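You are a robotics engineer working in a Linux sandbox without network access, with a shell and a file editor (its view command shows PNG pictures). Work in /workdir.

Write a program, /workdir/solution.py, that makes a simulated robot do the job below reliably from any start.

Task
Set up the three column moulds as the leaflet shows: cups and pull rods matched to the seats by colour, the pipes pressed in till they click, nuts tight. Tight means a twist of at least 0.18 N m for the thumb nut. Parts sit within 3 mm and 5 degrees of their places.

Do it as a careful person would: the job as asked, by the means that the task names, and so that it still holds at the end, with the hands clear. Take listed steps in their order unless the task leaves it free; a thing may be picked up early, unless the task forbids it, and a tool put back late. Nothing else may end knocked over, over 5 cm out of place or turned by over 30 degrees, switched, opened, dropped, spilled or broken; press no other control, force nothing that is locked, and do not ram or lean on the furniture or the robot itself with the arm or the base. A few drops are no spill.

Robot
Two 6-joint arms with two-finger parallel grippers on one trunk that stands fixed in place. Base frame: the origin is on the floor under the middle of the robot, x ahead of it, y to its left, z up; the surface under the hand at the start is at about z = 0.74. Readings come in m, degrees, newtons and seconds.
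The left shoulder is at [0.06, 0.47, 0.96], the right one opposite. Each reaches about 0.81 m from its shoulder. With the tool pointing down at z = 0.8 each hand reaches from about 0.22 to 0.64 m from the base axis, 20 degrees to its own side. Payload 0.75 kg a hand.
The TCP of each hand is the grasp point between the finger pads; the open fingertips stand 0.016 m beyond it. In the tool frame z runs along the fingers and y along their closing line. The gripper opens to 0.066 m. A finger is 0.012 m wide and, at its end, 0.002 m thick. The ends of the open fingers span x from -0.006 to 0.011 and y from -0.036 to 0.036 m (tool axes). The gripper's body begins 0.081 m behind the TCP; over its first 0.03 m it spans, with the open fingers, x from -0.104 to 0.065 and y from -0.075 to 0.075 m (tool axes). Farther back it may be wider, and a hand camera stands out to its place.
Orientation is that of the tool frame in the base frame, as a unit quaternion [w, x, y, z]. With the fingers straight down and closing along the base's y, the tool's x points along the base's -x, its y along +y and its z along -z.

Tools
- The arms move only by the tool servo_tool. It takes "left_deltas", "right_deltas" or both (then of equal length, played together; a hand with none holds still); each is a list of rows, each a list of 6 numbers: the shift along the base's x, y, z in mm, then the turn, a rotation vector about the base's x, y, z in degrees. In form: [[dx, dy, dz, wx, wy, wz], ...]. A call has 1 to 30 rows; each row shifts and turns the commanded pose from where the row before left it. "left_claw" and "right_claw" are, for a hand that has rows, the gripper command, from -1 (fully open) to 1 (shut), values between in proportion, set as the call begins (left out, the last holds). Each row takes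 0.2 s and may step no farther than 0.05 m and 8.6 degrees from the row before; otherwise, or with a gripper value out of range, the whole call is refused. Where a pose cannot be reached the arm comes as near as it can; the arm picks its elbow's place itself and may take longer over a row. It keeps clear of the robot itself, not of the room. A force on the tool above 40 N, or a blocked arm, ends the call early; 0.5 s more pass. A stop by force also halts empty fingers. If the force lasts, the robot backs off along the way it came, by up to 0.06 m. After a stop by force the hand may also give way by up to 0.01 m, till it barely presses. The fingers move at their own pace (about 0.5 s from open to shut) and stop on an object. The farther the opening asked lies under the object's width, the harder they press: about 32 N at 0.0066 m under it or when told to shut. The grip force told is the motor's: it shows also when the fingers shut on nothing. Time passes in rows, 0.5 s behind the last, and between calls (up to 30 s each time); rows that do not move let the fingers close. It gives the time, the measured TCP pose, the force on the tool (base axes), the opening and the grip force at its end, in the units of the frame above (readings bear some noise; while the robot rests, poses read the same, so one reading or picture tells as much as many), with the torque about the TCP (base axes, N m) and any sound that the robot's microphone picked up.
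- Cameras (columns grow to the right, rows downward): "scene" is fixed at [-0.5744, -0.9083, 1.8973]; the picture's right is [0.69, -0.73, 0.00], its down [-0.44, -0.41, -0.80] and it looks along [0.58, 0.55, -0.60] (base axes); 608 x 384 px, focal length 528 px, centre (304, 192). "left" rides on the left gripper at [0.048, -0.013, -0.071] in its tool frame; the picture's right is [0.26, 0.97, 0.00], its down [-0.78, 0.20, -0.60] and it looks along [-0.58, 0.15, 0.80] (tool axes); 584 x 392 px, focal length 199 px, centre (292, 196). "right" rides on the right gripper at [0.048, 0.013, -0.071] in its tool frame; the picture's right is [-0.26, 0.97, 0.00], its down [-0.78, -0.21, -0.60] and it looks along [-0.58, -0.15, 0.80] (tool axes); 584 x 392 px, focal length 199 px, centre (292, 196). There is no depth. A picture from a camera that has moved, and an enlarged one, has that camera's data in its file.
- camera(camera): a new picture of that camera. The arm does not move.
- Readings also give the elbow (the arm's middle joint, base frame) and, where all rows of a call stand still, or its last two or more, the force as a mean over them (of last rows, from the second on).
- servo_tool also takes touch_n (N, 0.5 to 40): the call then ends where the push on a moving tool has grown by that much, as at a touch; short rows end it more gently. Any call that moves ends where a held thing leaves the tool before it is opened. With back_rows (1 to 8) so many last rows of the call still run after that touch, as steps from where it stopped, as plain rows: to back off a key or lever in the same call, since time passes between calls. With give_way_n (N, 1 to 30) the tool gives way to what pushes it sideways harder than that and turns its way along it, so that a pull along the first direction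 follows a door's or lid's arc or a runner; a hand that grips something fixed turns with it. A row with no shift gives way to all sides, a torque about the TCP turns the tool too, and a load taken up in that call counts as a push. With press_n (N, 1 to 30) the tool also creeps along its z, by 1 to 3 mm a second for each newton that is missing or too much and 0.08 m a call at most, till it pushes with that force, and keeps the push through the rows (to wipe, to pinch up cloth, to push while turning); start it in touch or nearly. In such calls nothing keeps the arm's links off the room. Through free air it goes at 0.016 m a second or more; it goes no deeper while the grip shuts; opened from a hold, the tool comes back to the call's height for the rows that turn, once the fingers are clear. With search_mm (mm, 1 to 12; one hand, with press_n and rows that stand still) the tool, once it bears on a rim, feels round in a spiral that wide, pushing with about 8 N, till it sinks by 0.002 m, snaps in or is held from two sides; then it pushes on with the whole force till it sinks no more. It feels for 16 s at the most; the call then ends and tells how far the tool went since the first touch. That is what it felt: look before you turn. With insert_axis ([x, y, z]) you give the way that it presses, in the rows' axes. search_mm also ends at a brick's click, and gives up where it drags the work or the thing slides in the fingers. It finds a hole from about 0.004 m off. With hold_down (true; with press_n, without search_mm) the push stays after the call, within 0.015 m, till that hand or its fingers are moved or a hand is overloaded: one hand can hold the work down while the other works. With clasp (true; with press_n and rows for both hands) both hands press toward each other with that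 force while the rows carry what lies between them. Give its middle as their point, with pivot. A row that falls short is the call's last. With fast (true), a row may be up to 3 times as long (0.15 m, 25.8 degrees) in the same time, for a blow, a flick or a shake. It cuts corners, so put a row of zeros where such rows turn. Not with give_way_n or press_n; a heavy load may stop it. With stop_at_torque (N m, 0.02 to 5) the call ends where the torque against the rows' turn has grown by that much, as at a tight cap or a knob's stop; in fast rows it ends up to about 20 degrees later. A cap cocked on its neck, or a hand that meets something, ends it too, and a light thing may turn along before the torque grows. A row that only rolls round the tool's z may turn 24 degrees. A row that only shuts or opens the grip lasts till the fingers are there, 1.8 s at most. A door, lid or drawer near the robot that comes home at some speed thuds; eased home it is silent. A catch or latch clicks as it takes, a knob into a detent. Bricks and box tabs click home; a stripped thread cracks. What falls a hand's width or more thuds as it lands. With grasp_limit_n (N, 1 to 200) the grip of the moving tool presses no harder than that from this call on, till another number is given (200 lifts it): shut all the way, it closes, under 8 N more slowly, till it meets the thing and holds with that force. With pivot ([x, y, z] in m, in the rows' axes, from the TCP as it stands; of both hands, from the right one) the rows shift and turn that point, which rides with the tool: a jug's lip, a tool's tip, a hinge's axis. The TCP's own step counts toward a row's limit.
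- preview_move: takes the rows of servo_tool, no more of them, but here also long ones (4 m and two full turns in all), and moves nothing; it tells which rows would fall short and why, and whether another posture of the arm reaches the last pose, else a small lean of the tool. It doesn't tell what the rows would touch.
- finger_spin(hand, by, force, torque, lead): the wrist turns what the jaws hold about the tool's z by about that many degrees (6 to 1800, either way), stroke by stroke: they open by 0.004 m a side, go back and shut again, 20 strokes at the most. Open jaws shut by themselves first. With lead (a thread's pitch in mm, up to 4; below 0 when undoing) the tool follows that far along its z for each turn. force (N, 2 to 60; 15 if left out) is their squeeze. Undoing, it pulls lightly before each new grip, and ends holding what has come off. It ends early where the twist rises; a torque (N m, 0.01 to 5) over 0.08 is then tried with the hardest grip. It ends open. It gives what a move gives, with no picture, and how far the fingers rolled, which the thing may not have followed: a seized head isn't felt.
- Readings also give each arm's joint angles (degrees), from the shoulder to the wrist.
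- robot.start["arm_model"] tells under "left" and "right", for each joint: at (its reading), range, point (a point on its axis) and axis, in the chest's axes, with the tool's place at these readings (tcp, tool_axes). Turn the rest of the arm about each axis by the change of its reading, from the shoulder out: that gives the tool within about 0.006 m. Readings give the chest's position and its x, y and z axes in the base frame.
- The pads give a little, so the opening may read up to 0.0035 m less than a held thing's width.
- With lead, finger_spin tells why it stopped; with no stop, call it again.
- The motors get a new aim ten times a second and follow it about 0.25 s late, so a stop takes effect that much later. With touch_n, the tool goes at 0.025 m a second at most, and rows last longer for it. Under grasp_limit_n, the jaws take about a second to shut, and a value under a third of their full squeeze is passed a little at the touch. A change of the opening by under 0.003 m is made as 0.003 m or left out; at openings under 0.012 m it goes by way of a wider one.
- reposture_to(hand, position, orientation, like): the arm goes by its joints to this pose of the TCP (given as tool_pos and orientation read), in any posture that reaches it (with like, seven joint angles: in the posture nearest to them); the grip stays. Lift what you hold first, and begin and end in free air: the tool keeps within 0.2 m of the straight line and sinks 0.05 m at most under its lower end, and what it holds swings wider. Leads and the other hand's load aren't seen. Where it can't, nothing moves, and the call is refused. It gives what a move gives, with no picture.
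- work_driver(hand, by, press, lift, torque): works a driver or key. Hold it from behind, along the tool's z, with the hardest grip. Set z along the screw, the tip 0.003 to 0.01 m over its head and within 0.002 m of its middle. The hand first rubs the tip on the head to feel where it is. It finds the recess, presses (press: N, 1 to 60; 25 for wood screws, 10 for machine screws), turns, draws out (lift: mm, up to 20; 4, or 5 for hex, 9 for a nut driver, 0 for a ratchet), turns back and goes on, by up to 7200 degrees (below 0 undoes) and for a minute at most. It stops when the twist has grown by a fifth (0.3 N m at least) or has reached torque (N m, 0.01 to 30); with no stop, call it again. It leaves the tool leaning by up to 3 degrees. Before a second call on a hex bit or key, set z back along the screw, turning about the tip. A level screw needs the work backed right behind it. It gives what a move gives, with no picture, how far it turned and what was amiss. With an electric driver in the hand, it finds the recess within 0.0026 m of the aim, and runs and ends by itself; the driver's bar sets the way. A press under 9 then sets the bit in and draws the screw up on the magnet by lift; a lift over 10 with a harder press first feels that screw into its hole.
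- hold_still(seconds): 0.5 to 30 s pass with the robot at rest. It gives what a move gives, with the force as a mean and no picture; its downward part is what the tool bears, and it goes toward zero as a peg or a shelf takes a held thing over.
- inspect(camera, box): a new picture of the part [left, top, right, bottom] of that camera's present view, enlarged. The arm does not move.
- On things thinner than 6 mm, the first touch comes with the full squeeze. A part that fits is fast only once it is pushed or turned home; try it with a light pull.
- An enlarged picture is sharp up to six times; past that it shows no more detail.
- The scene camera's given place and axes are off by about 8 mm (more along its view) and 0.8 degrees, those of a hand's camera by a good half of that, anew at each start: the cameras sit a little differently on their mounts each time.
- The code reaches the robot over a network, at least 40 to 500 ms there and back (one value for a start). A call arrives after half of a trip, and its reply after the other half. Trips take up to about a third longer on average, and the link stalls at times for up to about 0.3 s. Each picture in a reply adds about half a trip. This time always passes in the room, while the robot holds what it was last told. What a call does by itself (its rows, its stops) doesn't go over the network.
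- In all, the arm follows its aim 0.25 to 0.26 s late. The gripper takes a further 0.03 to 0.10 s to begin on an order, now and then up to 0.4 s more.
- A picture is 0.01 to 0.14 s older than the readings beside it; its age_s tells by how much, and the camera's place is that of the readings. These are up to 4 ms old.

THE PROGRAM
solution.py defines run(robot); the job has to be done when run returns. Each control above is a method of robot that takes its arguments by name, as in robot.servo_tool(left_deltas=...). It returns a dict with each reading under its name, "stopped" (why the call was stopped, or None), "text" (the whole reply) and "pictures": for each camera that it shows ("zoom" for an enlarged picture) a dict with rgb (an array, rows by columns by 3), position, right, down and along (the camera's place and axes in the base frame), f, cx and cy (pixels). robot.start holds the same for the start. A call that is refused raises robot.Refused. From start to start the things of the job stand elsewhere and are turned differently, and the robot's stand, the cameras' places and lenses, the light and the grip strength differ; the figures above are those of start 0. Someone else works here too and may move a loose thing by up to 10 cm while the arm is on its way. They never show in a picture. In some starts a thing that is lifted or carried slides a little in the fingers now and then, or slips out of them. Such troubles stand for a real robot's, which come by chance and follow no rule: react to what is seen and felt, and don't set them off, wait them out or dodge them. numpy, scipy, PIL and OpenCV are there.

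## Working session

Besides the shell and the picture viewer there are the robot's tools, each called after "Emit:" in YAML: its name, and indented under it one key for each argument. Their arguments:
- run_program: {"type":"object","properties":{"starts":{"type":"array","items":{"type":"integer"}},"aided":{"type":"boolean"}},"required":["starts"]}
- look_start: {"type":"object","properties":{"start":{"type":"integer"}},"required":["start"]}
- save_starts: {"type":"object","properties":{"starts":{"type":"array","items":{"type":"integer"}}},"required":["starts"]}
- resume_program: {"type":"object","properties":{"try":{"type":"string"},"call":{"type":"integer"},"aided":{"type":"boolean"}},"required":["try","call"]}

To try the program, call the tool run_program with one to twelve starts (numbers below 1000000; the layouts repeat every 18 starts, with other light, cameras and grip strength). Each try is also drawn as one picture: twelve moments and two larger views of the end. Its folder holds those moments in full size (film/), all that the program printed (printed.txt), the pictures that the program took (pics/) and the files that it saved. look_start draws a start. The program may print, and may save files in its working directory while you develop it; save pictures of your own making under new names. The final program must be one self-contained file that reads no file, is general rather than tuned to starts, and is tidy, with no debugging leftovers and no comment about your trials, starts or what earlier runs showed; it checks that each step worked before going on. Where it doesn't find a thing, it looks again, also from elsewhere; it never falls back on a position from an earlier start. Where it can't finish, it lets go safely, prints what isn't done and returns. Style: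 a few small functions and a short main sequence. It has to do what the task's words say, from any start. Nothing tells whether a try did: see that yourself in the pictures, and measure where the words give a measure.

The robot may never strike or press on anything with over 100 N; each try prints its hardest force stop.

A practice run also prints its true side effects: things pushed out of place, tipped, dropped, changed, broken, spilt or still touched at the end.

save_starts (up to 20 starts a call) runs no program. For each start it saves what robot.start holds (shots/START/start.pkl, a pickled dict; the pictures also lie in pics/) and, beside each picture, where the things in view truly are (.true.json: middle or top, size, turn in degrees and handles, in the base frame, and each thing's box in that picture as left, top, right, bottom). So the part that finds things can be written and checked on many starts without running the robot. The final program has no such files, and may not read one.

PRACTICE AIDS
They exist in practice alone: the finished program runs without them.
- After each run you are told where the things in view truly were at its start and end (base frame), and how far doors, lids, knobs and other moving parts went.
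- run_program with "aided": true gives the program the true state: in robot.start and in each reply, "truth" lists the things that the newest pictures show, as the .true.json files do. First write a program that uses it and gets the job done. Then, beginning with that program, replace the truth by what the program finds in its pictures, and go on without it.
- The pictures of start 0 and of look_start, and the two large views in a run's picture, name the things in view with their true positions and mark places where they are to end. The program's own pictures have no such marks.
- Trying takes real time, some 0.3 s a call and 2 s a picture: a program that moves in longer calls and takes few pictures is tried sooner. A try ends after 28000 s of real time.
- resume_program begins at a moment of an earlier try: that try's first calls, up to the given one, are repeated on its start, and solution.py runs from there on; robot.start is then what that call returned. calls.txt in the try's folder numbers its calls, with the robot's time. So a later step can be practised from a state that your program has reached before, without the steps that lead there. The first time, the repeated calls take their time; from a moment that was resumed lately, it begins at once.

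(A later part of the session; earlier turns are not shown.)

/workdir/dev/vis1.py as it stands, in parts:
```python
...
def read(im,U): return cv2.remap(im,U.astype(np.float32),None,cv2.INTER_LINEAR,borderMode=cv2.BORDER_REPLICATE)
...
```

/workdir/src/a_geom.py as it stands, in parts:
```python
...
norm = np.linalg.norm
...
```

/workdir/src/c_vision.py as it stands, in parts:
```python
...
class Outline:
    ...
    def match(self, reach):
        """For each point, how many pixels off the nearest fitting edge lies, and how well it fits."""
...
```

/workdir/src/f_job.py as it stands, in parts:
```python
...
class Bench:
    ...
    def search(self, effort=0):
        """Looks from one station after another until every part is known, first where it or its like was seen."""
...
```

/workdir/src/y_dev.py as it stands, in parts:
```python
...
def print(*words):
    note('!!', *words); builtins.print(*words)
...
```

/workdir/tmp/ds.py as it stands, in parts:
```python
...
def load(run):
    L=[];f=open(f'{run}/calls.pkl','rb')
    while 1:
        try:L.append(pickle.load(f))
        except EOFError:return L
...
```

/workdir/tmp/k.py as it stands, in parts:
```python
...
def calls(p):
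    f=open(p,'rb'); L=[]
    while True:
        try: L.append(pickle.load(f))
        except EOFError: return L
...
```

```bash
cd /workdir; ./vw 023_start1 841 842 850 851; W=220 ./lg 023_start1 | awk '/== put_in yellow rod/{f=1} f' | grep -E 'fetch|lined|lowered|~|down|!!|==' | sed -n 1,50p; python3 - <<'E'
import pickle
f=open('runs/023_start1/calls.pkl','rb')
while 1:
    try:c=pickle.load(f)
    except EOFError:break
    if c['n'] in (842,847,848):
        print(c['n'],[(t['name'],t['centre'],t['tilt']) for t in c['r'].get('truth',[]) if 'pipe' in t['name'] or 'yellow' in t['name'] or 'base' in t['name']])
E
```

```text
== put_in yellow rod call 827 t 1687 cpu 145
fetch yellow rod 2.16 ('right', -36) 
 ~ yellow rod tilt 0.9 true [345. -425. 866.] 90.0 1 err [-2.3 1.8 1. ]
lined up yellow rod [-0.1 0.2 1.2 -0.3 0.6 -150.5] [0. -0.]
 ~ yellow rod tilt 1.0 true [520. -114. 982.] -85.0 1 err [1.6 0.8 -0.2]
lowered yellow rod 112.0 [3.1 3.8 120.6]
lined up yellow rod [-0.1 0.9 3.2 0.1 0.1 -149.9] [0. -0.]
 ~ yellow rod tilt 0.5 true [520. -112. 984.] -84.0 0 err [1.8 1.6 -0.2]
lowered yellow rod 112.0 [4.2 3.2 120.9]
lined up yellow rod [-1.6 4.4 4.4 0.1 1. -150. ] [0. -0.]
 ~ yellow rod tilt 1.1 true [520. -110. 984.] -84.0 1 err [1.7 0.9 -1.4]
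lowered yellow rod 112.0 [1.5 5.6 121.6]
lined up yellow rod [1.5 -1.3 2.1 -0.2 -0.2 -150.1] [0.8 -0.9]
 ~ yellow rod tilt 0.7 true [521. -115. 982.] -84.0 0 err [1.6 1.1 -1.1]
lowered yellow rod 112.0 [6.2 2.4 121.2]
lined up yellow rod [-0.8 0.2 2.3 0.4 -0.2 -150.3] [-0.8 0.9]
 ~ yellow rod tilt 0.3 true [518. -112. 983.] -84.0 0 err [0.7 1.6 -0.3]
lowered yellow rod 112.0 [2.7 6. 121.4]
lined up yellow rod [-0.3 -0.3 -0.4 -0.3 -0.3 -150. ] [0. -0.]
 ~ yellow rod tilt 0.8 true [520. -113. 980.] -84.0 1 err [1.7 1.3 -0.6]
lowered yellow rod 112.0 [5.7 5. 120.9]
lined up yellow rod [1.7 -1.1 3.7 -0.2 -0. -149.9] [1.6 -1.8]
 ~ yellow rod tilt 0.8 true [521. -115. 984.] -83.0 0 err [1.4 1.2 -0.6]
lowered yellow rod 112.0 [6.5 2.4 121.3]
lined up yellow rod [-2. 2.7 5.1 0.5 0.5 -149.9] [-1.6 1.8]
 ~ yellow rod tilt 0.6 true [518. -110. 985.] -83.0 0 err [1. 1.6 -1.1]
lowered yellow rod 112.0 [1.7 4.7 121.3]
!! Trouble: the yellow rod does not go in
lowered yellow rod -3.0 [-1.7 2.1 -0.4]
 ~ yellow rod tilt 0.1 true [348. -424. 833.] 90.0 0 err [-2.4 1. -0.3]
fetch yellow rod 2.18 ('right', 36) 
 ~ yellow rod tilt 1.0 true [345. -425. 866.] 90.0 1 err [-2.7 2.1 1.1]
lined up yellow rod [0.3 -1.7 -1.2 -0.3 0.1 -150.4] [0. -0.]
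 ~ yellow rod tilt 0.9 true [518. -116. 979.] -80.0 1 err [-0.2 0.3 -0.7]
lowered yellow rod 112.0 [0.9 1.2 113.6]
lowered yellow rod 104.0 [-0.7 2.4 106.1]
lowered yellow rod 5.0 [-0.2 0.6 6.1]
lowered yellow rod -4.0 [1.4 1.7 1.8]
down yellow rod [1. 2. 0.3 -0.9 1.9 -150.1]
 ~ yellow rod tilt 2.1 true [521. -116. 857.] -80.0 2 err [0.1 -0.6 0.3]
 ~ yellow rod tilt 0.3 true [519. -114. 857.] -80.0 0 err [0.1 -0.3 0.6]
== put_in blue rod call 963 t 1947 cpu 164
fetch blue rod 0.85 ('right', 24) 
 ~ blue rod tilt 0.5 true [455. -427. 865.] 90.0 1 err [-2.5 -0.1 -1.1]
lined up blue rod [0.4 -0.7 1.6 0.1 -0.2 90.4] [0. -0.]
 ~ blue rod tilt 0.5 true [525. -187. 982.] 127.0 0 err [-0.1 0.3 -0.6]
lowered blue rod 112.0 [1.2 0.3 113.9]
lowered blue rod 104.0 [0.2 0.5 104.6]
lowered blue rod 5.0 [0. 0.8 5.5]
lowered blue rod -4.0 [3.9 3.8 1.5]
842 [('column mould base', [0.515, -0.115, 0.803], 0), ('pink base cup', [0.512, -0.043, 0.776], 0), ('yellow base cup', [0.518, -0.115, 0.776], 0), ('yellow pull rod', [0.521, -0.116, 0.98], 1), ('blue base cup', [0.525, -0.187, 0.776], 0), ('mould pipe', [0.518, -0.115, 0.828], 0), ('mould pipe', [0.525, -0.187, 0.828], 0), ('mould pipe', [0.512, -0.043, 0.828], 0)]
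847 [('column mould base', [0.515, -0.115, 0.803], 0), ('pink base cup', [0.512, -0.043, 0.776], 0), ('yellow base cup', [0.518, -0.115, 0.776], 0), ('yellow pull rod', [0.52, -0.114, 0.982], 1), ('blue base cup', [0.525, -0.187, 0.776], 0), ('mould pipe', [0.518, -0.115, 0.828], 0), ('mould pipe', [0.525, -0.187, 0.828], 0), ('mould pipe', [0.512, -0.043, 0.828], 0)]
848 [('column mould base', [0.515, -0.115, 0.803], 0), ('pink base cup', [0.512, -0.043, 0.776], 0), ('yellow base cup', [0.518, -0.114, 0.776], 1), ('yellow pull rod', [0.521, -0.111, 0.977], 2), ('blue base cup', [0.525, -0.187, 0.776], 0), ('mould pipe', [0.519, -0.114, 0.829], 1), ('mould pipe', [0.525, -0.187, 0.828], 0), ('mould pipe', [0.512, -0.043, 0.828], 0)]
```

View /workdir/tmp/a.png

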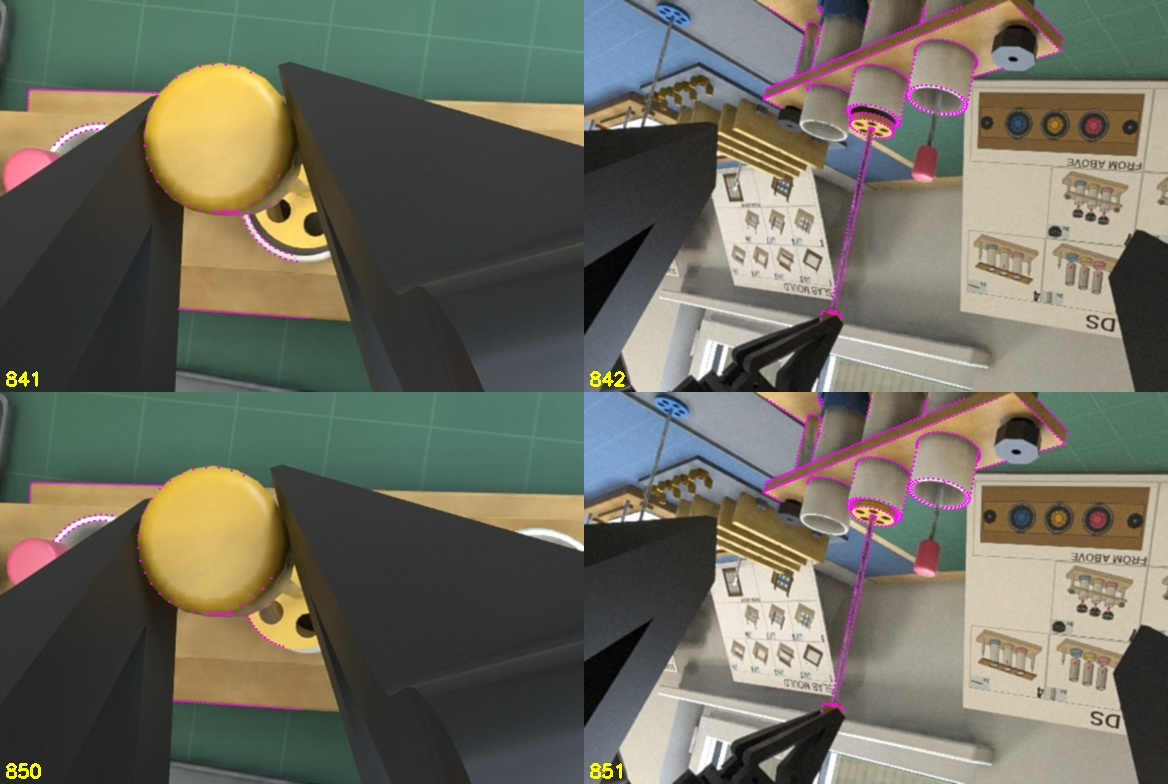

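```bash
cd /workdir; ls runs/023_start1/pics | sed -n '1,6p'; ls runs/023_start1/pics | grep -E '^(84[12]|85[01])' ; cat tmp/shadow.py | head -70; cat tmp/replay.py | head -60
```

```text
000_left.json
000_left.png
000_right.json
000_right.png
000_scene.json
000_scene.png
850_zoom.json
850_zoom.png
# runs the present estimator on the pictures and readings of a run-022 trace
import sys,os,json,pickle,time
run_=sys.argv[1];D=f'/workdir/runs/{run_}';os.makedirs('/workdir/tmp/sh_'+run_,exist_ok=True);os.chdir('/workdir/tmp/sh_'+run_);exec(open('/workdir/solution.py').read())
from PIL import Image
def loadpic(p):
    d=json.load(open(p[:-4]+'.json')); d={k:np.array(v) if isinstance(v,list) else v for k,v in d.items()}; d['rgb']=np.array(Image.open(p).convert('RGB')); return d
class R: Refused=Exception;start=pickle.load(open(f'/workdir/shots/{run_.split("start")[1]}/start.pkl','rb'))
class S: n=0;truth=None;bench=None
SPY=S;TR=pickle.load(open(D+'/trace.pkl','rb'));PIC={k:loadpic(D+f'/pics/000_{k}.png') for k in SHOULDERS}
def photo(self,points=None):
    p=PIC[self.side];self.sense(camera_pose(p)@inv(self.camera.nominal),self.opening);return p
Arm.photograph=photo
b=Bench(R);F=Frame.frames;A={a.side:a for a in b.arms}
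def de(x): return F[x[1]] if isinstance(x,tuple) and x[0]=='F' else A[x[1]] if isinstance(x,tuple) and x[0]=='A' else [de(y) for y in x] if isinstance(x,list) else x
for e in TR:
    op=e['op'];SPY.n=e.get('n',SPY.n)
    if op=='note':
        SPY.truth=e['truth'];w=e['w']
        if w[0] in('lined up','released') or w[0]=='nut at':
            cands=[de(h) for h in e['held']] or [p for p in b.parts if p.known and p.name==(w[1] if w[0]=='released' else 'nut')]
            arm=min(b.arms,key=lambda a:a.tool.pose()[2,3]);p=min(cands,key=lambda p:norm(p.middle()-arm.tool.pose()[:3,3]))
            t,tb=truth_of(p),truth_of(b.base)
            if t and tb:
                old=e['poses'];i=b.parts.index(p);mid=lambda T,q:apply(T,[0,0,q.height/2])
                tr=np.array(t['centre'])-tb['centre']
                builtins.print(SPY.n,w[0],p.name,'new',(p.middle()-b.base.middle()-tr)/MM,'%.1f'%(tilt(p.pose())/DEG),'old',(mid(old[i],p)-mid(old[0],b.base)-tr)/MM,'%.1f'%(tilt(old[i])/DEG),'true tilt',t['tilt'],LAST)
        continue
    if op=='fix':
        if isinstance(F[e['i']],Part): F[e['i']].fix=F[e['i']].fix@e['T']
        continue
    if 'known' in e and e['n']:
        for f,k in zip(F,e['known']):
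            if isinstance(f,Part):f.known=bool(k)
        for s,h in e['held'].items():A[s].held=de(h)
    s,a=de(e['self']),de(list(e['a']))
    oct_=lambda p:turn(Z,-22.5*DEG*(p.kind=='nut'))
    if op=='sense':
        if e['n']:s.sense(*a)
    elif op=='loosen':
        if isinstance(s,Part) and s is not b.base:s.loosen(*a,**e['k'])
    elif op=='put':
        par,T,cov=a
        if par and not isinstance(par,Part): s.hang(par,T@oct_(s),about(inv(T@oct_(s))@pose(PAD),spread((1,.2,1),(.8,2,.8))),.1);s.place=None
        else: s.put(par,T,cov)
    elif op=='attach':
        par=a[0];T=inv(par.pose())@s.pose() if par else s.pose();s.hang(par,T,spread(1,1),1.5)
    elif op=='stand':
        T=s.pose();T=shift(*T[:3,3])@turn(Z,heading(T));T=inv(s.parent.pose())@T if s.parent else T
        s.hang(s.parent,shift(*T[:3,3])@turn(Z,heading(T)),spread((.2,.2,.05),.03),4);s.place=s.parent
    elif op=='spot':
        if e['found']:
            spot(VIEW,s,a[0],.4)
            if not s.known: builtins.print('not found',s.name);s.lay(e['T']);s.known=True
    elif e['n']:
        for side,path in e['pics']:PIC[side]=loadpic(path)
        arm,first=a[0],a[1] if len(a)>1 else []
        if op=='watch': f=b.watch(arm,first[-1],np.array(a[2])[-1]) if first[-1].known else None;LAST=f and '%.2f/%s swell %s'%(f.quality,[o.count for o in f.outlines],getattr(f,'swell',0))
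        elif len(first)>3: VIEW=b.look([arm],others=20)[0][0]
        elif not arm.held: b.look([arm],first,others=7)
builtins.print('cpu',time.process_time())
# replays a run with its own solution.py; writes trace.pkl (estimator-level events) for tmp/shadow.py
import sys,os,json,glob,pickle,tempfile
run_=sys.argv[1]; D=f'/workdir/runs/{run_}'
src=open(D+'/solution.py').read()
os.chdir(tempfile.mkdtemp()); exec(src)
from PIL import Image
def loadpic(p):
    d=json.load(open(p[:-4]+'.json')); d={k:np.array(v) if isinstance(v,list) else v for k,v in d.items()}; d['rgb']=np.array(Image.open(p).convert('RGB')); d['path']=p; return d
CALLS=[];f=open(D+'/calls.pkl','rb')
while 1:
    try:CALLS.append(pickle.load(f))
    except EOFError:break
PICS=sorted((p for p in glob.glob(D+'/pics/*.png') if int(os.path.basename(p).split('_')[0])>0),key=lambda p:int(os.path.basename(p).split('_')[0]))
class Replay:
    Refused=RuntimeError
    def __init__(s):
        st=int(run_.split('start')[1])
        s.start=pickle.load(open(D+'/start.pkl' if os.path.exists(D+'/start.pkl') else f'/workdir/shots/{st}/start.pkl','rb'))
        for k in ('left','right'): s.start['pictures'][k]=loadpic(D+f'/pics/000_{k}.png')
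        s.i=0;s.p=0
    def __getattr__(s,name):
        def call(**k):
            c=CALLS[s.i];s.i+=1
            assert c['name']==name,(c['n'],name)
            if name=='servo_tool':
                key=[x for x in k if x.endswith('deltas')][0]
                assert abs(np.sum(k[key],0)-np.sum(c['k'][key],0)).max()<.3,('diverged',c['n'])
            r=dict(c['r'])
            if name in('camera','inspect'): r['pictures']={k['camera'] if name=='camera' else 'zoom':loadpic(PICS[s.p])};s.p+=1
            return r
        return call
cv2.imwrite=lambda *a:0
TR=[];depth=[0];fixes={}
def ref(x):
    if isinstance(x,Frame): return ('F',Frame.frames.index(x))
    if isinstance(x,Linkage): return ('A',x.side)
    if isinstance(x,(list,tuple)): return [ref(y) for y in x]
    if isinstance(x,dict) and 'rgb' in x: return ('P',x['path'])
    return x
shots=[]
def traced(cls,name):
    f=getattr(cls,name)
    def g(self,*a,**k):
        top=not depth[0]
        if top:
            for i,fr in enumerate(Frame.frames):
                if i in fixes and fr.fix is not fixes[i]: TR.append(dict(op='fix',i=i,T=inv(fixes[i])@fr.fix))
            b=SPY.bench
            e=dict(op=name,self=ref(self) if not isinstance(self,Bench) else None,a=ref(a),k={x:ref(y) for x,y in k.items()},n=SPY.n,
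                   known=[getattr(fr,'known',0) for fr in Frame.frames],held={x.side:ref(x.held) for x in b.arms} if b else {})
            shots.clear()
        depth[0]+=1
        try: return f(self,*a,**k)
        finally:
            depth[0]-=1
            if top:
                e['pics']=list(shots);TR.append(e);fixes.update({i:fr.fix for i,fr in enumerate(Frame.frames)})
    setattr(cls,name,g)
for n in('put','attach','loosen','stand'): traced(Frame,n)
traced(Linkage,'sense');traced(Bench,'look');traced(Bench,'watch')
```

```bash
cd /workdir; ls runs/023_start1/pics/*.png | wc -l; grep -c -E 'camera|inspect' runs/023_start1/calls.txt; sed -n '838,852p' runs/023_start1/calls.txt | cut -c1-150; ls runs/023_start1/pics | sort -n | tail -3; sed -n 60,100p tmp/replay.py; cat tmp/rt.py | head -30; df -h /workdir | tail -1
```

```text
296
293
838 1717.1 s inspect
839 1717.3 s inspect
840 1721.0 s servo_tool
841 1721.1 s inspect
842 1721.4 s inspect
843 1724.4 s servo_tool
844 1726.6 s servo_tool
845 1728.5 s servo_tool
846 1729.8 s servo_tool
847 1731.2 s servo_tool
848 1733.9 s servo_tool
849 1736.3 s servo_tool
850 1736.5 s inspect
851 1736.8 s inspect
852 1740.4 s servo_tool
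1183_zoom.png
1184_zoom.json
1184_zoom.png
traced(Linkage,'sense');traced(Bench,'look');traced(Bench,'watch')
_ph=Arm.photograph
def ph(self,points=None):
    p=_ph(self,points);shots.append((self.side,p['path']));return p
Arm.photograph=ph
_spot=spot
def spot(view,part,*a):
    depth[0]+=1
    try:_spot(view,part,*a)
    finally:depth[0]-=1
    TR.append(dict(op='spot',self=ref(part),a=list(a),found=part.known,T=part.pose(),n=SPY.n));fixes.update({i:fr.fix for i,fr in enumerate(Frame.frames)})
_n2=note
def note(*w):
    if w[0] in('lined up','released','in hand','lowered','nut at') or w[0].startswith('=='):
        b=SPY.bench
        TR.append(dict(op='note',w=w,n=SPY.n,truth=SPY.truth,poses=[p.pose() for p in b.parts],held=[ref(a.held) for a in b.arms if a.held]))
    _n2(*w)
MOVES=[];_fol=Arm.follow
def fol(self,path,*a,**k):
    q0,c0=self.q,self.command; who=sys._getframe(1).f_code.co_name
    _fol(self,path,*a,**k)
    MOVES.append(dict(n=SPY.n,who=who,side=self.side,q0=q0,c0=c0,goal=path[-1],q=self.q,k=k,held=self.held and self.held.kind,sent=CALLS[SPY.n-1]['cmd']))
Arm.follow=fol
run(Replay())
pickle.dump(TR,open(D+'/trace.pkl','wb'));pickle.dump(MOVES,open(D+'/moves.pkl','wb'))
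builtins.print(run_,'replayed',SPY.n,'of',len(CALLS))
import sys
exec(open('/workdir/tmp/mock.py').read().replace("__name__=='__main__'","0"))
_fetch=Bench.fetch;rng=np.random.default_rng(1)
def fetch(self,place,fussy):
    part=[p for p in place.parts if not p.place][0]
    if part.kind not in DONE and part.kind!='brace' and (part.kind!='pipe' or sum(bool(p.place) for p in place.parts)==1):
        DONE.add(part.kind);T0=part.pose();room=Room(self.parts,part);out=[];t0=time.time()
        if part.kind in('cup','pipe','collar'): self.sites.append(T0[:3,3])
        for k in range(5):
            while 1:
                rest=part.rests()[1+(k%2)*(part.height<.1)][0]
                xy=T0[:2,3]+rng.uniform()*(place.pose()-T0)[:2,3]+rng.normal(size=2)*.05
                T=shift(*xy,TRAY)@turn(Z,rng.uniform(0,7))@rest
                if xy[0]>.28 and all(s.distance(apply(b@T,np.r_[part.cloud,part.cloud*(.4,.4,1)])).min()>.003 for s,b,_ in room.solids):break
            part.lay(T);c,_,i,e,stop=self.route(part,place,fussy)
            out.append('%s%.0f%s'%('F' if tilt(T)>2 else 'L',c,'' if stop is None else 'u' if tilt(stop)<1 else 'l')+('(%.0f,%.0f,%.0f)'%(*xy*1000,np.arctan2(T[1,2],T[0,2])/DEG) if c>30 else ''))
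        if part.kind in('cup','pipe','collar'): self.sites.pop()
        part.lay(T0);builtins.print(st,part.kind,*out,'%.0fs'%(time.time()-t0),flush=True)
    return _fetch(self,place,fussy)
Bench.fetch=fetch
for st in map(int,sys.argv[1:]):
    Frame.frames,Frame.cov=[],np.zeros((0,0));OUT=[''];DONE=set()
    THINGS=json.load(open(f'/workdir/shots/{st%18}/pics/000_scene.true.json'))['things']
    run(Mock(st))
/dev/vda        252G  4.1G   78G   5% /
```

```bash
cd /workdir; cat > tmp/ep.py <<'E'
# per grip episode: lean, tries, success, mean estimation error (true - est) in radial/tangential of the arm
import sys,re,glob,numpy as np
np.set_printoptions(precision=1,suppress=True)
vec=lambda s:np.array(s.split(),float)
rows=[]
for d in sorted(glob.glob(f'/workdir/runs/{sys.argv[1]}_start*'),key=lambda s:int(s.split('start')[1])):
    L=open(d+'/log.txt').read().split('\n');cur=None
    for i,l in enumerate(L):
        if l.startswith('fetch'):
            m=re.search(r"fetch (.*?) [\d.]+ \('(\w)\w+', (-?\d+)\)",l);cur=dict(st=d.split('start')[1],kind=m[1].split()[-1],side=m[2],lean=int(m[3]),errs=[],ok=0,n=0);rows.append(cur)
        elif l.startswith('lined up') and cur:
            cur['n']+=1
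            m=re.search(r'true \[(.*?)\].*err \[(.*?)\]',L[i+1])
            if m:
                p,e=vec(m[1]),vec(m[2]);r=p[:2]-[60,470 if cur['side']=='l' else -470];r/=np.linalg.norm(r)
                cur['errs'].append([e[:2]@r,e[1]*r[0]-e[0]*r[1],e[2]])
        elif l.startswith('released') and cur and cur['n'] and not cur.get('x'): cur['ok']=1
        elif l.startswith('!!') and cur: cur['x']=1
for kind in sys.argv[2:]:
    print(kind)
    for r in sorted(rows,key=lambda r:r['lean']):
        if r['kind']==kind and r['errs']: print('  ',r['st'],r['side'],r['lean'],'n',r['n'],'ok' if r['ok'] else 'FAIL',np.mean(r['errs'],0))
E
python3 tmp/ep.py 023 rod nut pipe
```

```text
rod
   5 r -60 n 2 ok [-0.9 -1.  -1.6]
   16 r -60 n 1 ok [0.  1.3 1.2]
   8 r -48 n 8 FAIL [-1.5  3.1  1. ]
   16 r -48 n 1 ok [ 0.4 -1.  -0.1]
   1 r -36 n 1 ok [ 1.8  0.2 -1.4]
   1 r -36 n 8 FAIL [ 1.9  0.1 -0.7]
   6 r -36 n 8 FAIL [-0.8  5.8  0.5]
   7 r -36 n 8 ok [-1.8 -2.8 -2. ]
   8 r -36 n 8 FAIL [-1.9 -3.3 -2.7]
   8 r -36 n 8 FAIL [-2.  -3.1 -2.8]
   14 r -36 n 8 FAIL [-1.5  3.6 -0.3]
   6 r -24 n 1 FAIL [-1.6  2.9 -1.3]
   7 r -24 n 1 ok [-1.9 -1.8 -0.9]
   8 r -24 n 1 ok [-1.7  0.5 -0.9]
   0 r 24 n 1 ok [ 0.5  0.3 -0.9]
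   1 r 24 n 1 ok [ 0.1  0.3 -0.6]
   6 r 24 n 1 FAIL [-0.3  1.9 -0.8]
   7 r 24 n 1 FAIL [-1.1  0.8 -0.2]
   14 r 24 n 1 ok [ 0.2  1.4 -0.7]
   16 l 24 n 1 ok [-0.4 -0.7 -0.4]
   0 r 36 n 1 ok [0.4 0.5 0. ]
   1 r 36 n 1 ok [ 0.   0.4 -0.7]
   5 l 36 n 1 ok [-0.  -1.1 -0.8]
   6 r 36 n 1 ok [ 0.8  1.  -0.2]
   6 r 36 n 1 FAIL [-0.1  2.7 -0.2]
   7 r 36 n 2 FAIL [-1.9  2.   0.1]
   8 l 36 n 1 ok [ 0.1 -0.6 -0.5]
   14 r 36 n 1 ok [ 0.9  1.  -0.5]
   0 r 48 n 1 ok [ 0.2  0.6 -0.3]
   5 r 48 n 1 ok [-0.2 -0.4 -0.5]
   6 r 48 n 1 ok [0.5 0.8 0.3]
   8 r 48 n 1 ok [-1.5  1.4  0.1]
   14 r 48 n 1 ok [0.3 0.1 0.5]
   16 r 48 n 1 FAIL [-0.3  0.6 -0.6]
nut
   1 r -48 n 8 FAIL [ 2.9 -1.1 -0.5]
   3 r -48 n 8 FAIL [ 3.1 -0.4 -0.3]
   10 r -36 n 5 ok [ 2.9 -3.  -0.7]
   0 r 0 n 1 ok [1.3 0.5 0.1]
   1 r 0 n 1 ok [-1.5  1.1  0.3]
   6 r 0 n 1 ok [-1.9  1.2  0.2]
   7 r 0 n 1 ok [ 0.6 -0.7  0.1]
   8 r 0 n 1 ok [-0.3 -1.5  0.4]
   10 r 0 n 1 ok [-2.   0.8  0.6]
   14 r 0 n 3 ok [-0.4  1.5  0.4]
   5 r 12 n 1 ok [ 0.8 -1.2  0.5]
   8 l 12 n 2 ok [ 0.5 -0.1  0.4]
   16 l 12 n 3 ok [-0.9  0.1  0.5]
   16 r 12 n 1 ok [ 0.2 -0.7 -0.4]
   4 l 24 n 1 ok [0.4 0.8 0. ]
   5 l 24 n 3 ok [-1.3 -0.4 -0.1]
   7 l 24 n 3 ok [-0.3 -1.1 -0.4]
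   12 l 24 n 1 ok [-2.4 -1.   0.5]
   14 l 24 n 3 ok [ 0.7 -0.4  0. ]
   0 l 36 n 1 ok [-0.5 -0.8  0.5]
   6 l 36 n 3 ok [0.  1.1 0.4]
   14 l 36 n 8 FAIL [ 0.8 -0.3  0. ]
   1 r 48 n 1 ok [ 1.4 -1.3 -0.8]
pipe
   0 l -36 n 4 ok [ 0.1 -1.9  0.7]
   1 l -36 n 2 ok [ 0.5 -0.5  1.1]
   3 l -36 n 4 ok [ 0.5 -0.9  1.6]
   4 l -36 n 2 ok [-0.4 -0.6  0.8]
   5 l -36 n 2 ok [ 1.  -1.   0.3]
   7 l -36 n 8 FAIL [ 0.6 -3.   2. ]
   8 l -36 n 1 ok [ 0.6 -1.   1.5]
   10 l -36 n 8 FAIL [1.4 0.  1. ]
   0 l -24 n 4 ok [-0.1 -2.6  1.1]
   4 l -24 n 1 ok [ 0.1 -0.9  1.1]
   7 r -24 n 1 ok [-1.5  0.5  0.8]
   8 l -24 n 2 ok [ 0.3 -1.3  1.2]
   12 r -24 n 7 ok [-1.4  3.8  0.9]
   5 l -12 n 1 ok [-0.8 -1.   0.6]
   3 r 0 n 1 ok [0.1 0.1 1.3]
   7 r 0 n 1 FAIL [-0.6 -0.1  0.4]
   10 r 0 n 1 ok [-0.9 -0.  -0.3]
   12 r 0 n 1 ok [ 1.3 -1.  -0.2]
   0 r 12 n 1 ok [-0.4 -0.3  0.5]
   1 r 12 n 1 ok [ 0.7 -0.6 -0.5]
   1 r 12 n 1 ok [ 0.6 -0.7 -0.2]
   3 r 12 n 1 ok [ 0.7 -0.3  0.5]
   4 r 12 n 2 ok [-0.6  0.8  0. ]
   6 r 12 n 1 ok [0.5 0.2 0.2]
   7 r 12 n 1 ok [-2.   0.3  0.6]
   8 r 12 n 1 ok [ 0.5 -0.5  0.5]
   10 r 12 n 1 ok [-0.1 -0.6 -0.1]
   12 r 12 n 4 ok [ 0.5 -0.1  0.1]
   14 r 12 n 2 ok [-0.2  0.4  0.4]
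   14 r 12 n 1 ok [1.1 0.4 0. ]
   16 l 12 n 6 ok [-0.3  0.1  0.4]
   5 l 24 n 1 ok [0.4 0.3 0.4]
   6 r 24 n 1 ok [ 0.2 -0.1  0.6]
   16 l 24 n 1 ok [-0.3  0.2  1. ]
   14 l 36 n 1 ok [ 0.2 -0.6  0. ]
   16 l 36 n 1 ok [-0.2 -0.9 -0.5]
   6 l 48 n 1 ok [0.3 0.9 0.7]
   10 l 48 n 6 ok [ 0.5  0.7 -0.2]
```

```bash
cd /workdir; python3 tmp/ep.py 023 brace cup collar | awk '{printf "%s | ", $0} NR%3==0{print ""}' | sed 's/  */ /g'; echo; W=200 ./lg 023_start14 | awk '/== put_nut/{f=1} /== put_in.*rod/{f=0} f' | grep -E 'fetch|lined|lowered|~|down|!!|==|released' | head -60
```

```text
brace | 5 r -36 n 2 ok [-0.6 -1. -0.2] | 16 r -36 n 9 FAIL [ 0.8 -1.4 0. ] | 
 1 r -12 n 2 ok [1.3 0.7 2.1] | 1 r -12 n 3 ok [ 1.1 0.2 -0.2] | 3 r -12 n 12 FAIL [1.1 0.8 0.8] | 
 14 r -12 n 3 ok [-2.2 0.6 -1.3] | 3 r 0 n 2 ok [ 1.7 1.2 -0.1] | 7 r 0 n 3 ok [-2.5 0.4 0.5] | 
 10 r 0 n 3 ok [ 0.5 -0.9 0.2] | 12 r 0 n 6 ok [1.1 0.9 0.6] | 0 r 12 n 2 ok [-0.1 1.3 0.2] | 
 3 r 12 n 9 FAIL [ 1.2 -0.9 0.5] | 6 r 12 n 6 ok [1.8 1.4 0.8] | 4 r 24 n 2 ok [-0.6 1.2 0. ] | 
 8 r 24 n 2 ok [-0.8 -0.6 0.1] | 16 r 60 n 3 ok [-0.7 -0.2 -0.6] | cup | 
 4 r -36 n 1 ok [-0.6 -0.7 -1.2] | 5 l -36 n 1 ok [0.6 0.7 0.1] | 0 r -24 n 1 ok [-2.1 1.4 -0.2] | 
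 3 r -24 n 2 ok [ 2.2 -0.3 0.2] | 4 r -24 n 3 ok [-1.3 -0.4 -1.4] | 6 r -24 n 1 ok [ 0.4 1.5 -0.3] | 
 14 r -24 n 1 ok [-1.1 1.3 -1.4] | 16 l -24 n 1 ok [-0.1 -0.2 -0.2] | 6 r -12 n 1 ok [-0.8 2.5 -0.1] | 
 10 r 0 n 1 ok [ 0.5 0.3 -0.3] | 0 r 12 n 1 ok [-0.3 0.4 -0.1] | 0 r 12 n 1 ok [-1.2 -1.3 -0.2] | 
 1 r 12 n 2 ok [ 0.3 -0.4 0.3] | 1 r 12 n 1 ok [ 0.8 0.5 -0.2] | 3 r 12 n 1 ok [ 0.1 -0.4 0.9] | 
 3 r 12 n 1 ok [-0. 0.1 0.5] | 4 r 12 n 1 ok [-0.3 -1. -0.2] | 5 l 12 n 1 ok [-0.5 -0.4 0.4] | 
 6 r 12 n 1 ok [-1.3 0.8 0.7] | 7 r 12 n 1 ok [-0.8 0.4 0.1] | 7 r 12 n 1 ok [ 0.5 -1.3 0.4] | 
 10 r 12 n 1 ok [ 0.1 -1.6 -0.1] | 10 r 12 n 1 ok [-0.5 -0.3 0.4] | 12 r 12 n 1 ok [ 1. -0.5 0.7] | 
 12 r 12 n 1 ok [-0.5 -0.6 0.5] | 14 r 12 n 2 ok [0.6 0.2 0. ] | 14 r 12 n 1 ok [-1.3 -0.5 -0.2] | 
 16 l 12 n 1 ok [-0.3 0. 0.2] | 16 l 12 n 1 ok [-0.3 0. 0.4] | 1 r 24 n 1 ok [ 0.7 -0.7 0. ] | 
 5 l 24 n 1 ok [1.1 0.6 0.3] | 7 r 24 n 1 ok [-1.9 1.2 0.7] | 8 l 24 n 1 ok [ 0.5 -0.7 1. ] | 
 8 r 24 n 1 ok [-0.6 -0.1 0.7] | 8 r 24 n 1 ok [ 0.5 -0.6 0.8] | 12 r 24 n 1 ok [-0.6 0.3 0.3] | 
collar | 0 l -48 n 2 ok [-0.5 -0.1 -0.1] | 5 l -48 n 2 ok [1.1 0.3 0.1] | 
 7 l -48 n 2 ok [ 0.4 -0.8 0.6] | 8 l -48 n 2 ok [-0.3 -1.3 0.8] | 16 l -48 n 2 ok [-0.1 0.1 0.5] | 
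 0 r -36 n 2 ok [-0.9 1.1 -0.5] | 5 l -36 n 2 ok [ 0.7 -0.1 -0.2] | 0 l -24 n 2 ok [-0.1 0.6 -0.6] | 
 1 r -24 n 2 ok [0.1 0.7 0.3] | 6 r -24 n 2 ok [-0.9 2.9 -0. ] | 8 l -24 n 2 ok [0. 0.2 0.7] | 
 14 r -24 n 2 ok [-1.7 1.7 -0.8] | 16 l -24 n 2 ok [-0.1 0. -0.2] | 7 r -12 n 3 ok [-1.3 -1.4 0.5] | 
 14 r 12 n 3 ok [0.2 1.2 0.7] | 16 l 12 n 2 ok [-0.5 -0.2 0.2] | 5 l 24 n 2 ok [-0.1 -0.3 0.2] | 
 6 r 24 n 2 ok [-0.5 1.8 0.2] | 8 r 24 n 2 ok [-0.7 1. 0. ] | 1 r 36 n 2 ok [-0.8 0.3 -0.1] | 
 7 r 36 n 2 ok [-0.3 -0.1 0.2] | 1 l 48 n 2 ok [-0.2 0.5 0.1] | 6 l 48 n 2 ok [-1. 0.5 0.9] | 

== put_nut nut call 363 t 676 cpu 91
fetch nut 9.55 ('right', 0) relay [375.9 -75.4 744.5] 0
 ~ nut tilt 1.0 true [391. -229. 785.] 90.0 0 err [-0.9 1.5 -0.1]
lowered nut -3.0 [3. 0.2 0. ]
released nut 0.65 [2.8 1.2 0.3 -0.4 -0.3 -45.8]
 ~ nut tilt 0.5 true [386. -79. 753.] 67.0 0 err [0.4 0.1 -0.4]
fetch nut 4.55 ('left', 36) 
 ~ nut tilt 1.8 true [387. -81. 787.] 66.0 1 err [-0.8 -0.1 -0.9]
lined up nut [0.1 0.1 0.3 0.8 0.6 89.6] [0. 0.]
 ~ nut tilt 0.9 true [536. 25. 881.] 110.0 1 err [0.5 -0.7 0.7]
lowered nut 2.0 [2. -1. 10.3]
lined up nut [0.3 -0.2 -1. 0.2 0.2 89.9] [0. 0.]
 ~ nut tilt 0.2 true [535. 25. 879.] 111.0 1 err [-0.2 -0.6 0. ]
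lowered nut 2.0 [0.9 -0.5 10.3]
lined up nut [-0.4 0.3 3.1 -0. 0.1 89.9] [0. 0.]
 ~ nut tilt 0.1 true [536. 25. 883.] 111.0 1 err [0.3 -1.2 -0.1]
lowered nut 2.0 [4.4 -1.8 12.2]
lined up nut [-0.1 -0.1 4. -0.6 -0.2 90.4] [0.6 1. ]
 ~ nut tilt 0.5 true [536. 26. 884.] 111.0 1 err [0.7 -0.1 -0. ]
lowered nut 2.0 [1.4 -0.5 10.6]
lined up nut [1.1 -1.6 2.2 0.1 0.4 90.1] [-0.6 -1. ]
 ~ nut tilt 0.4 true [534. 24. 882.] 111.0 1 err [0.3 -0.8 -0.2]
lowered nut 2.0 [2.3 -5. 12.1]
lined up nut [-0.1 -0. 1.2 0.1 0.1 89.7] [0. 0.]
 ~ nut tilt 0.1 true [536. 25. 881.] 111.0 0 err [0.7 -0.9 -0.2]
lowered nut 2.0 [3.8 -3.4 12.3]
lined up nut [-1.9 0.7 2.3 0.1 0.2 90.1] [1.3 2. ]
 ~ nut tilt 0.2 true [536. 27. 882.] 111.0 1 err [-0.1 -0.7 -0.3]
lowered nut 2.0 [5.4 -0.4 12.3]
lined up nut [1.9 -0.8 2.5 0.3 0.3 89.9] [-1.3 -2. ]
 ~ nut tilt 0.4 true [535. 23. 883.] 111.0 1 err [0.6 -0.9 0.5]
lowered nut 2.0 [2.7 -4.8 12.4]
!! Trouble: the nut does not go in
lowered nut -3.0 [3.4 0.8 -0.6]
released nut 0.68 [1.4 2.2 -0.4 0.2 0.2 0.5]
 ~ nut tilt 0.5 true [389. -78. 753.] 67.0 0 err [0.6 0.7 -0.2]
fetch nut 4.87 ('left', 24) 
 ~ nut tilt 0.9 true [388. -76. 778.] 68.0 1 err [0.8 -0.6 0.8]
lined up nut [1.9 0.4 -1.3 0.2 -0.5 45.1] [0. 0.]
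 ~ nut tilt 0.6 true [536. 23. 879.] 66.0 0 err [0.4 -1. 0.3]
lowered nut 2.0 [1.3 -0.7 10.6]
lined up nut [0.6 -2.6 -2. -0.2 0.3 45.2] [0. 0.]
 ~ nut tilt 0.4 true [533. 25. 878.] 66.0 1 err [0.3 -0.4 0. ]
lowered nut 2.0 [0.4 -3.2 12.3]
lined up nut [0. 0.8 -0.7 0. 0. 45.1] [0. 0.]
 ~ nut tilt 0.1 true [536. 25. 879.] 66.0 0 err [0. -0.8 -0.3]
lowered nut 2.0 [0.7 -0. 7.8]
down nut [0.1 0.3 7.5 0.1 0.1 45.2]
 ~ nut tilt 0.2 true [536. 25. 871.] 66.0 0 err [0.5 -0.7 -0.1]
released nut 0.9 [-0.3 0.3 6.3 0.2 -0. 45.5]
 ~ nut tilt 0.2 true [536. 25. 870.] 66.0 0 err [0.5 -1.2 0.2]
 ~ nut tilt 0.1 true [536. 27. 869.] -174.0 0 err [0.7 0.1 -0.2]
 ~ base tilt 0.0 true [529. -110. 803.] -92.0 0 err [0. 0. 0.]
 ~ nut tilt 0.1 true [538. 26. 869.] -84.0 0 err [0.6 -0.7 0.6]
 ~ base tilt 0.0 true [530. -110. 803.] -92.0 0 err [0. 0. 0.]
 ~ nut tilt 0.1 true [547. 25. 868.] 8.0 0 err [0.9 -0.3 0.4]
 ~ base tilt 0.0 true [534. -111. 803.] -94.0 0 err [0. 0. 0.]
 ~ nut tilt 0.1 true [557. 24. 867.] 96.0 0 err [1. 0.3 0.1]
 ~ base tilt 0.0 true [539. -112. 803.] -96.0 0 err [0. 0. 0.]
 ~ nut tilt 0.1 true [562. 23. 866.] -177.0 0 err [0.1 0.7 -0. ]
```

```bash
cd /workdir; python3 - <<'E'
import re,glob,numpy as np
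vec=lambda s:np.array(s.split(),float)
for kind in ('nut','brace','pipe'):
    print(kind)
    for d in sorted(glob.glob('runs/023_start*'),key=lambda s:int(s.split('start')[1])):
        out=''
        for l in open(d+'/log.txt'):
            if l.startswith('fetch '+kind) and 'relay' not in l:
                m=re.search(r"\('(\w)\w+', (-?\d+)\)",l);out+='\n   %s %s%s:'%(d.split('start')[1],m[1],m[2])
            m=re.match(r'lowered %s ([-\d.]+) \[(.*)\]'%kind,l)
            if m and float(m[1])!=-3:
                v=vec(m[2]);out+=' %.1f(%.1f)'%(v[2],np.hypot(*v[:2]))
            if l.startswith('lined up '+kind): out+=' |'
            if l.startswith('down '+kind): out+='D'
        print(out,end='')
    print()
E
```

```text
nut

   0 l36: | 6.1(0.7)D
   0 r0: | 6.2(1.2)D
   1 r-48: | 13.0(3.5) | 12.9(3.0) | 12.5(0.6) | 12.9(2.8) | 13.2(4.8) | 13.0(3.0) | 13.0(4.4) | 13.1(3.7)
   1 r48: | 7.0(0.3)D
   1 r0: | 5.6(0.8)D
   3 r-48: | 12.5(3.0) | 12.7(3.3) | 12.5(3.3) | 12.5(3.9) | 12.5(2.3) | 12.4(2.0) | 12.5(3.3) | 12.5(5.0)
   3 r36:
   3 r-36:
   3 r-36:
   3 r36:
   3 r48:
   3 r48:
   3 r-36:
   4 l24: | 5.9(0.4)D
   4 r-72:
   5 l24: | 10.6(1.3) | 11.4(1.7) | 6.5(0.3)D
   5 r12: | 5.7(0.3)D
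   6 l36: | 11.3(1.4) | 11.3(2.2) | 6.3(0.9)D
   6 r0: | 5.9(1.7)D
   7 l24: | 12.5(3.2) | 12.4(4.8) | 6.4(0.5)D
   7 r0: | 10.0(1.0)D
   8 l12: | 10.2(1.7) | 6.0(0.4)D
   8 r0: | 5.5(0.5)D
   10 r-36: | 12.5(3.4) | 11.5(1.2) | 11.6(1.3) | 11.0(1.2) | 6.8(1.2)D
   10 r0: | 5.9(0.8)D
   12 l24:
   12 l24: | 6.2(0.5)D
   14 l36: | 10.3(2.2) | 10.3(1.0) | 12.2(4.8) | 10.6(1.5) | 12.1(5.5) | 12.3(5.1) | 12.3(5.4) | 12.4(5.5)
   14 l24: | 10.6(1.5) | 12.3(3.2) | 7.8(0.7)D
   14 r0: | 11.9(4.1) | 11.3(3.2) | 5.9(0.8)D
   16 l12: | 11.8(4.5) | 12.3(5.2) | 6.1(0.5)D
   16 r12: | 6.5(0.5)D
brace

   0 r12: | | 17.7(0.9) 10.6(1.0) -0.0(0.7)D
   1 r-12: | | -1.5(2.4) -9.2(2.8) -11.1(2.8)D
   1 r-12: | | | 18.7(0.2) 10.6(0.1) 1.4(0.3)D
   3 r-12: | | | | | 21.4(2.5) | 16.4(1.4) 13.5(2.1) 13.5(2.7) | 20.7(1.3) | 21.1(2.0) | 21.6(2.7) | 21.4(2.8) | 21.6(3.8) | 21.3(2.7)
   3 r12: | | 21.2(1.5) | 22.5(2.7) | 21.3(3.6) | 22.0(2.4) | 21.7(2.8) | 20.2(1.8) | 22.0(3.2) | 22.4(3.6)
   3 r0: | | 14.5(0.8) 9.6(0.6) 1.9(0.5)D
   4 r24: | | 15.5(0.9) 6.8(0.2) 0.2(0.9)D
   5 r-36: | | 17.4(0.4) 11.7(0.9) 1.8(1.3)D
   6 r12: | | | 20.8(1.2) | 21.9(1.3) | 21.1(1.7) | 15.8(1.3) 7.3(1.1) -0.6(1.3)D
   7 r0: | | | 18.0(1.9) 9.8(1.6) 0.7(0.8)D
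   8 r24: | | 17.9(0.2) 10.9(0.5) 1.7(0.7)D
   10 r0: | | 19.3(1.3) 15.6(1.3) | 16.6(0.5) 10.2(0.4) 0.3(0.4)D
   12 r0:
   12 r0: | | | 22.0(1.4) | 22.2(2.3) | 22.2(1.8) | 14.8(1.1) 6.1(0.9) -0.8(1.1)D
   14 r-12: | | | 19.3(0.9) 11.5(1.4) 1.8(1.9)D
   16 r-36: | | 22.8(2.7) | 22.4(1.7) | 22.6(2.7) | 22.5(2.4) | 23.0(1.8) | 22.9(2.1) | 22.9(2.7) | 23.4(3.3)
   16 r60: | | | 18.6(1.4) 8.6(0.9) 2.3(1.2)D
pipe

   0 r12: | 12.5(1.4) 6.4(0.9) 1.5(0.6)D
   0 l-36:
   0 l-36: | 19.2(3.5) | 19.3(2.9) | 19.4(1.3) | 16.1(0.6) 10.7(2.2) 3.6(3.3)D
   0 l-24: | 18.9(3.9) | 19.0(5.0) | 19.0(3.5) | 15.1(2.8) 9.0(2.2) 1.2(2.2)D
   1 r12: | 14.9(0.0) 7.6(0.9) 1.9(1.4)D
   1 r12: | 14.7(0.7) 6.7(0.8) 1.7(1.1)D
   1 l-36: | 18.9(3.0) | 16.8(1.5) 8.7(1.1) 4.0(1.6)D
   3 r0: | 14.3(1.2) 6.3(0.2) 1.0(0.6)D
   3 r12: | 15.8(2.4) 3.8(0.7) 0.7(2.8)D
   3 l-36: | 18.9(5.5) | 19.0(3.2) | 18.9(3.7) | 17.1(1.4) 9.0(1.3) 4.3(2.5)D
   4 r12: | 19.3(6.1) | 15.0(2.6) 8.1(3.3) 2.1(3.5)D
   4 l-36: | 19.8(1.2) | 16.4(0.9) 7.4(0.5) 1.2(1.1)D
   4 l-24: | 12.7(0.9) 6.0(0.8) 0.7(1.2)D
   5 l-36: | 19.7(4.6) | 16.6(2.1) 10.6(2.9) 2.8(3.0)D
   5 l24: | 16.7(0.5) 9.5(1.2) 1.9(1.4)D
   5 l-12: | 7.0(0.9) 1.3(0.6) 0.9(3.7)D
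   6 r12: | 14.0(1.8) 7.5(1.2) 1.5(0.9)D
   6 r24: | 15.9(1.0) 6.7(1.1) 1.2(1.7)D
   6 l48: | 12.8(0.7) 4.2(0.3) 1.0(2.0)D
   7 r0: | 14.9(0.9) 8.5(0.9) 1.8(0.7)D
   7 r12: | 14.8(1.3) 6.8(1.9) 1.5(4.1)D
   7 l-36: | 18.0(4.5) 18.2(6.2) | 18.1(1.7) 17.8(5.9) | 19.5(2.1) | 19.9(2.0) | 18.9(2.8) | 18.5(3.2) | 18.5(3.7) | 18.5(4.2)
   7 r-24: | 17.0(2.1) 4.4(0.6) 0.6(1.7)D
   8 r12: | 12.6(1.3) 7.8(0.9) 1.5(0.5)D
   8 l-36: | 15.2(1.5) 6.4(2.1) 1.4(2.1)D
   8 l-24: | 19.2(5.3) | 14.7(1.7) 8.8(1.3) 0.8(1.4)D
   10 r0: | 15.0(1.5) 7.2(1.2) 1.4(3.8)D
   10 r12: | 12.8(1.1) 5.8(0.4) 1.9(1.0)D
   10 l-36: | 19.1(1.7) | 21.5(3.1) | 20.2(2.9) | 19.1(2.6) | 19.2(2.5) | 19.0(2.3) | 19.2(3.5) | 19.2(3.6)
   10 l48: | 18.4(2.1) | 19.2(2.6) | 18.8(2.0) | 19.3(1.3) | 21.0(3.7) | 13.0(0.1) 6.3(0.6) 2.0(1.4)D
   12 r0: | 13.6(0.7) 4.7(0.4) 1.4(1.9)D
   12 r12: | 18.8(2.1) | 19.7(5.8) | 20.2(6.1) | 14.2(0.9) 7.6(0.7) 1.6(0.7)D
   12 r-24: | 19.4(2.8) | 19.1(2.9) | 20.1(4.3) | 20.0(2.7) | 19.6(4.7) | 19.5(5.1) | 18.1(4.0) 5.5(5.4) 1.2(4.5)D
   14 r12: | 19.7(4.4) | 14.4(0.7) 7.1(1.1) 1.4(1.7)D
   14 r12: | 13.6(0.7) 7.7(0.7) 1.5(1.3)D
   14 l36: | 9.1(1.3) 5.4(1.7) 1.8(0.5)D
   16 l36: | 13.8(0.1) 6.5(1.0) 1.0(2.5)D
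   16 l24: | 16.1(0.9) 8.6(1.0) 1.6(1.1)D
   16 l12: | 19.2(4.0) | 19.6(6.7) | 20.2(7.0) | 20.4(4.7) | 20.5(6.6) | 16.1(2.4) 5.9(1.6) 1.7(3.8)D
```

```bash
cd /workdir; W=230 ./lg 023_start4 | grep -n -E 'found nut|fetch nut|!!|== put_nut' | head -40; W=230 ./lg 023_start4 | awk '/== put_nut/{n++} n==2' | grep -v '^ #' | head -30
```

```text
17:found nut 0.9 [390.3 -186.2 752.8] 0.97
36:found nut 0.58 [449.7 -257.3 757.2] 88.06
429:== put_nut nut call 317 t 684 cpu 87
430:fetch nut 8.18 ('right', 0) relay [359.6 -21.2 743.3] 0
454:fetch nut 3.04 ('left', 24) 
793:== put_nut nut call 552 t 1265 cpu 112
794:fetch nut 11.41 ('right', -72) 
799:!! Trouble: the nut is not where it was
806:found nut 0.52 [629.6 -258. 757.3] 95.5
807:!! Trouble: no arm can bring the nut to its place
809:!! Trouble: no arm can bring the nut to its place
811:!! Trouble: no arm can bring the nut to its place
813:!! Trouble: no arm can bring the nut to its place
815:!! Trouble: no arm can bring the nut to its place
817:!! Trouble: no arm can bring the nut to its place
819:!! Trouble: no arm can bring the nut to its place
821:!! Trouble: no arm can bring the nut to its place
826:!! Not in place: collar, collar, collar, pink rod, yellow rod, blue rod, nut
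827:!! The job is not finished.
== put_nut nut call 552 t 1265 cpu 112
fetch nut 11.41 ('right', -72) 
 look #554 left bas:0.62/248(0.5) nut:0.76/42(0.2) col:0.58/26(0.4) pip:0.35/39(0.0) col:0.60/75(0.2)
 look #556 right bas:0.72/171(0.3) nut:0.09/43(4.7) cup:0.38/30(0.3) cup:0.32/13(0.1)
!! Trouble: the nut is not where it was
 look #560 right bas:0.76/230(0.4) rod:0.66/110(0.6) rod:0.72/105(0.3) pip:0.94/33(0.3) rod:0.78/96(0.1) bra:0.68/115(0.1) cup:0.42/26(0.1) cup:0.41/23(0.1)
 look #562 right bas:0.73/249(0.3) rod:0.53/82(0.2) rod:0.74/128(0.2) pip:0.64/47(0.3) bra:0.72/147(0.3) cup:0.25/31(0.1) rod:0.74/117(0.2) cup:0.15/24(0.2)
found nut 0.52 [629.6 -258. 757.3] 95.5
!! Trouble: no arm can bring the nut to its place
!! Trouble: no arm can bring the nut to its place
!! Trouble: no arm can bring the nut to its place
!! Trouble: no arm can bring the nut to its place
!! Trouble: no arm can bring the nut to its place
!! Trouble: no arm can bring the nut to its place
!! Trouble: no arm can bring the nut to its place
!! Trouble: no arm can bring the nut to its place
== withdraw None call 569 t 1337 cpu 158
 look #571 right bas:0.72/209(1.0) rod:0.85/44(0.1) pip:0.54/37(0.1) rod:0.71/75(0.2) cup:0.49/23(0.0)
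 look #573 left right bas:0.65/474+356(0.3) col:0.81/78(0.7) nut:0.85/46+34(0.1) col:0.82/53+79(0.2) pip:0.61/80+53(0.1) col:0.69/140+76(0.2) bra:0.73/245+198(0.2) cup:0.24/48+21(0.0) pip:0.60/75+54(0.2) cup:0.37/45+27(0.2) pip:0.
!! Not in place: collar, collar, collar, pink rod, yellow rod, blue rod, nut
!! The job is not finished.
== end call 573 t 1344 cpu 159 mem 215
```

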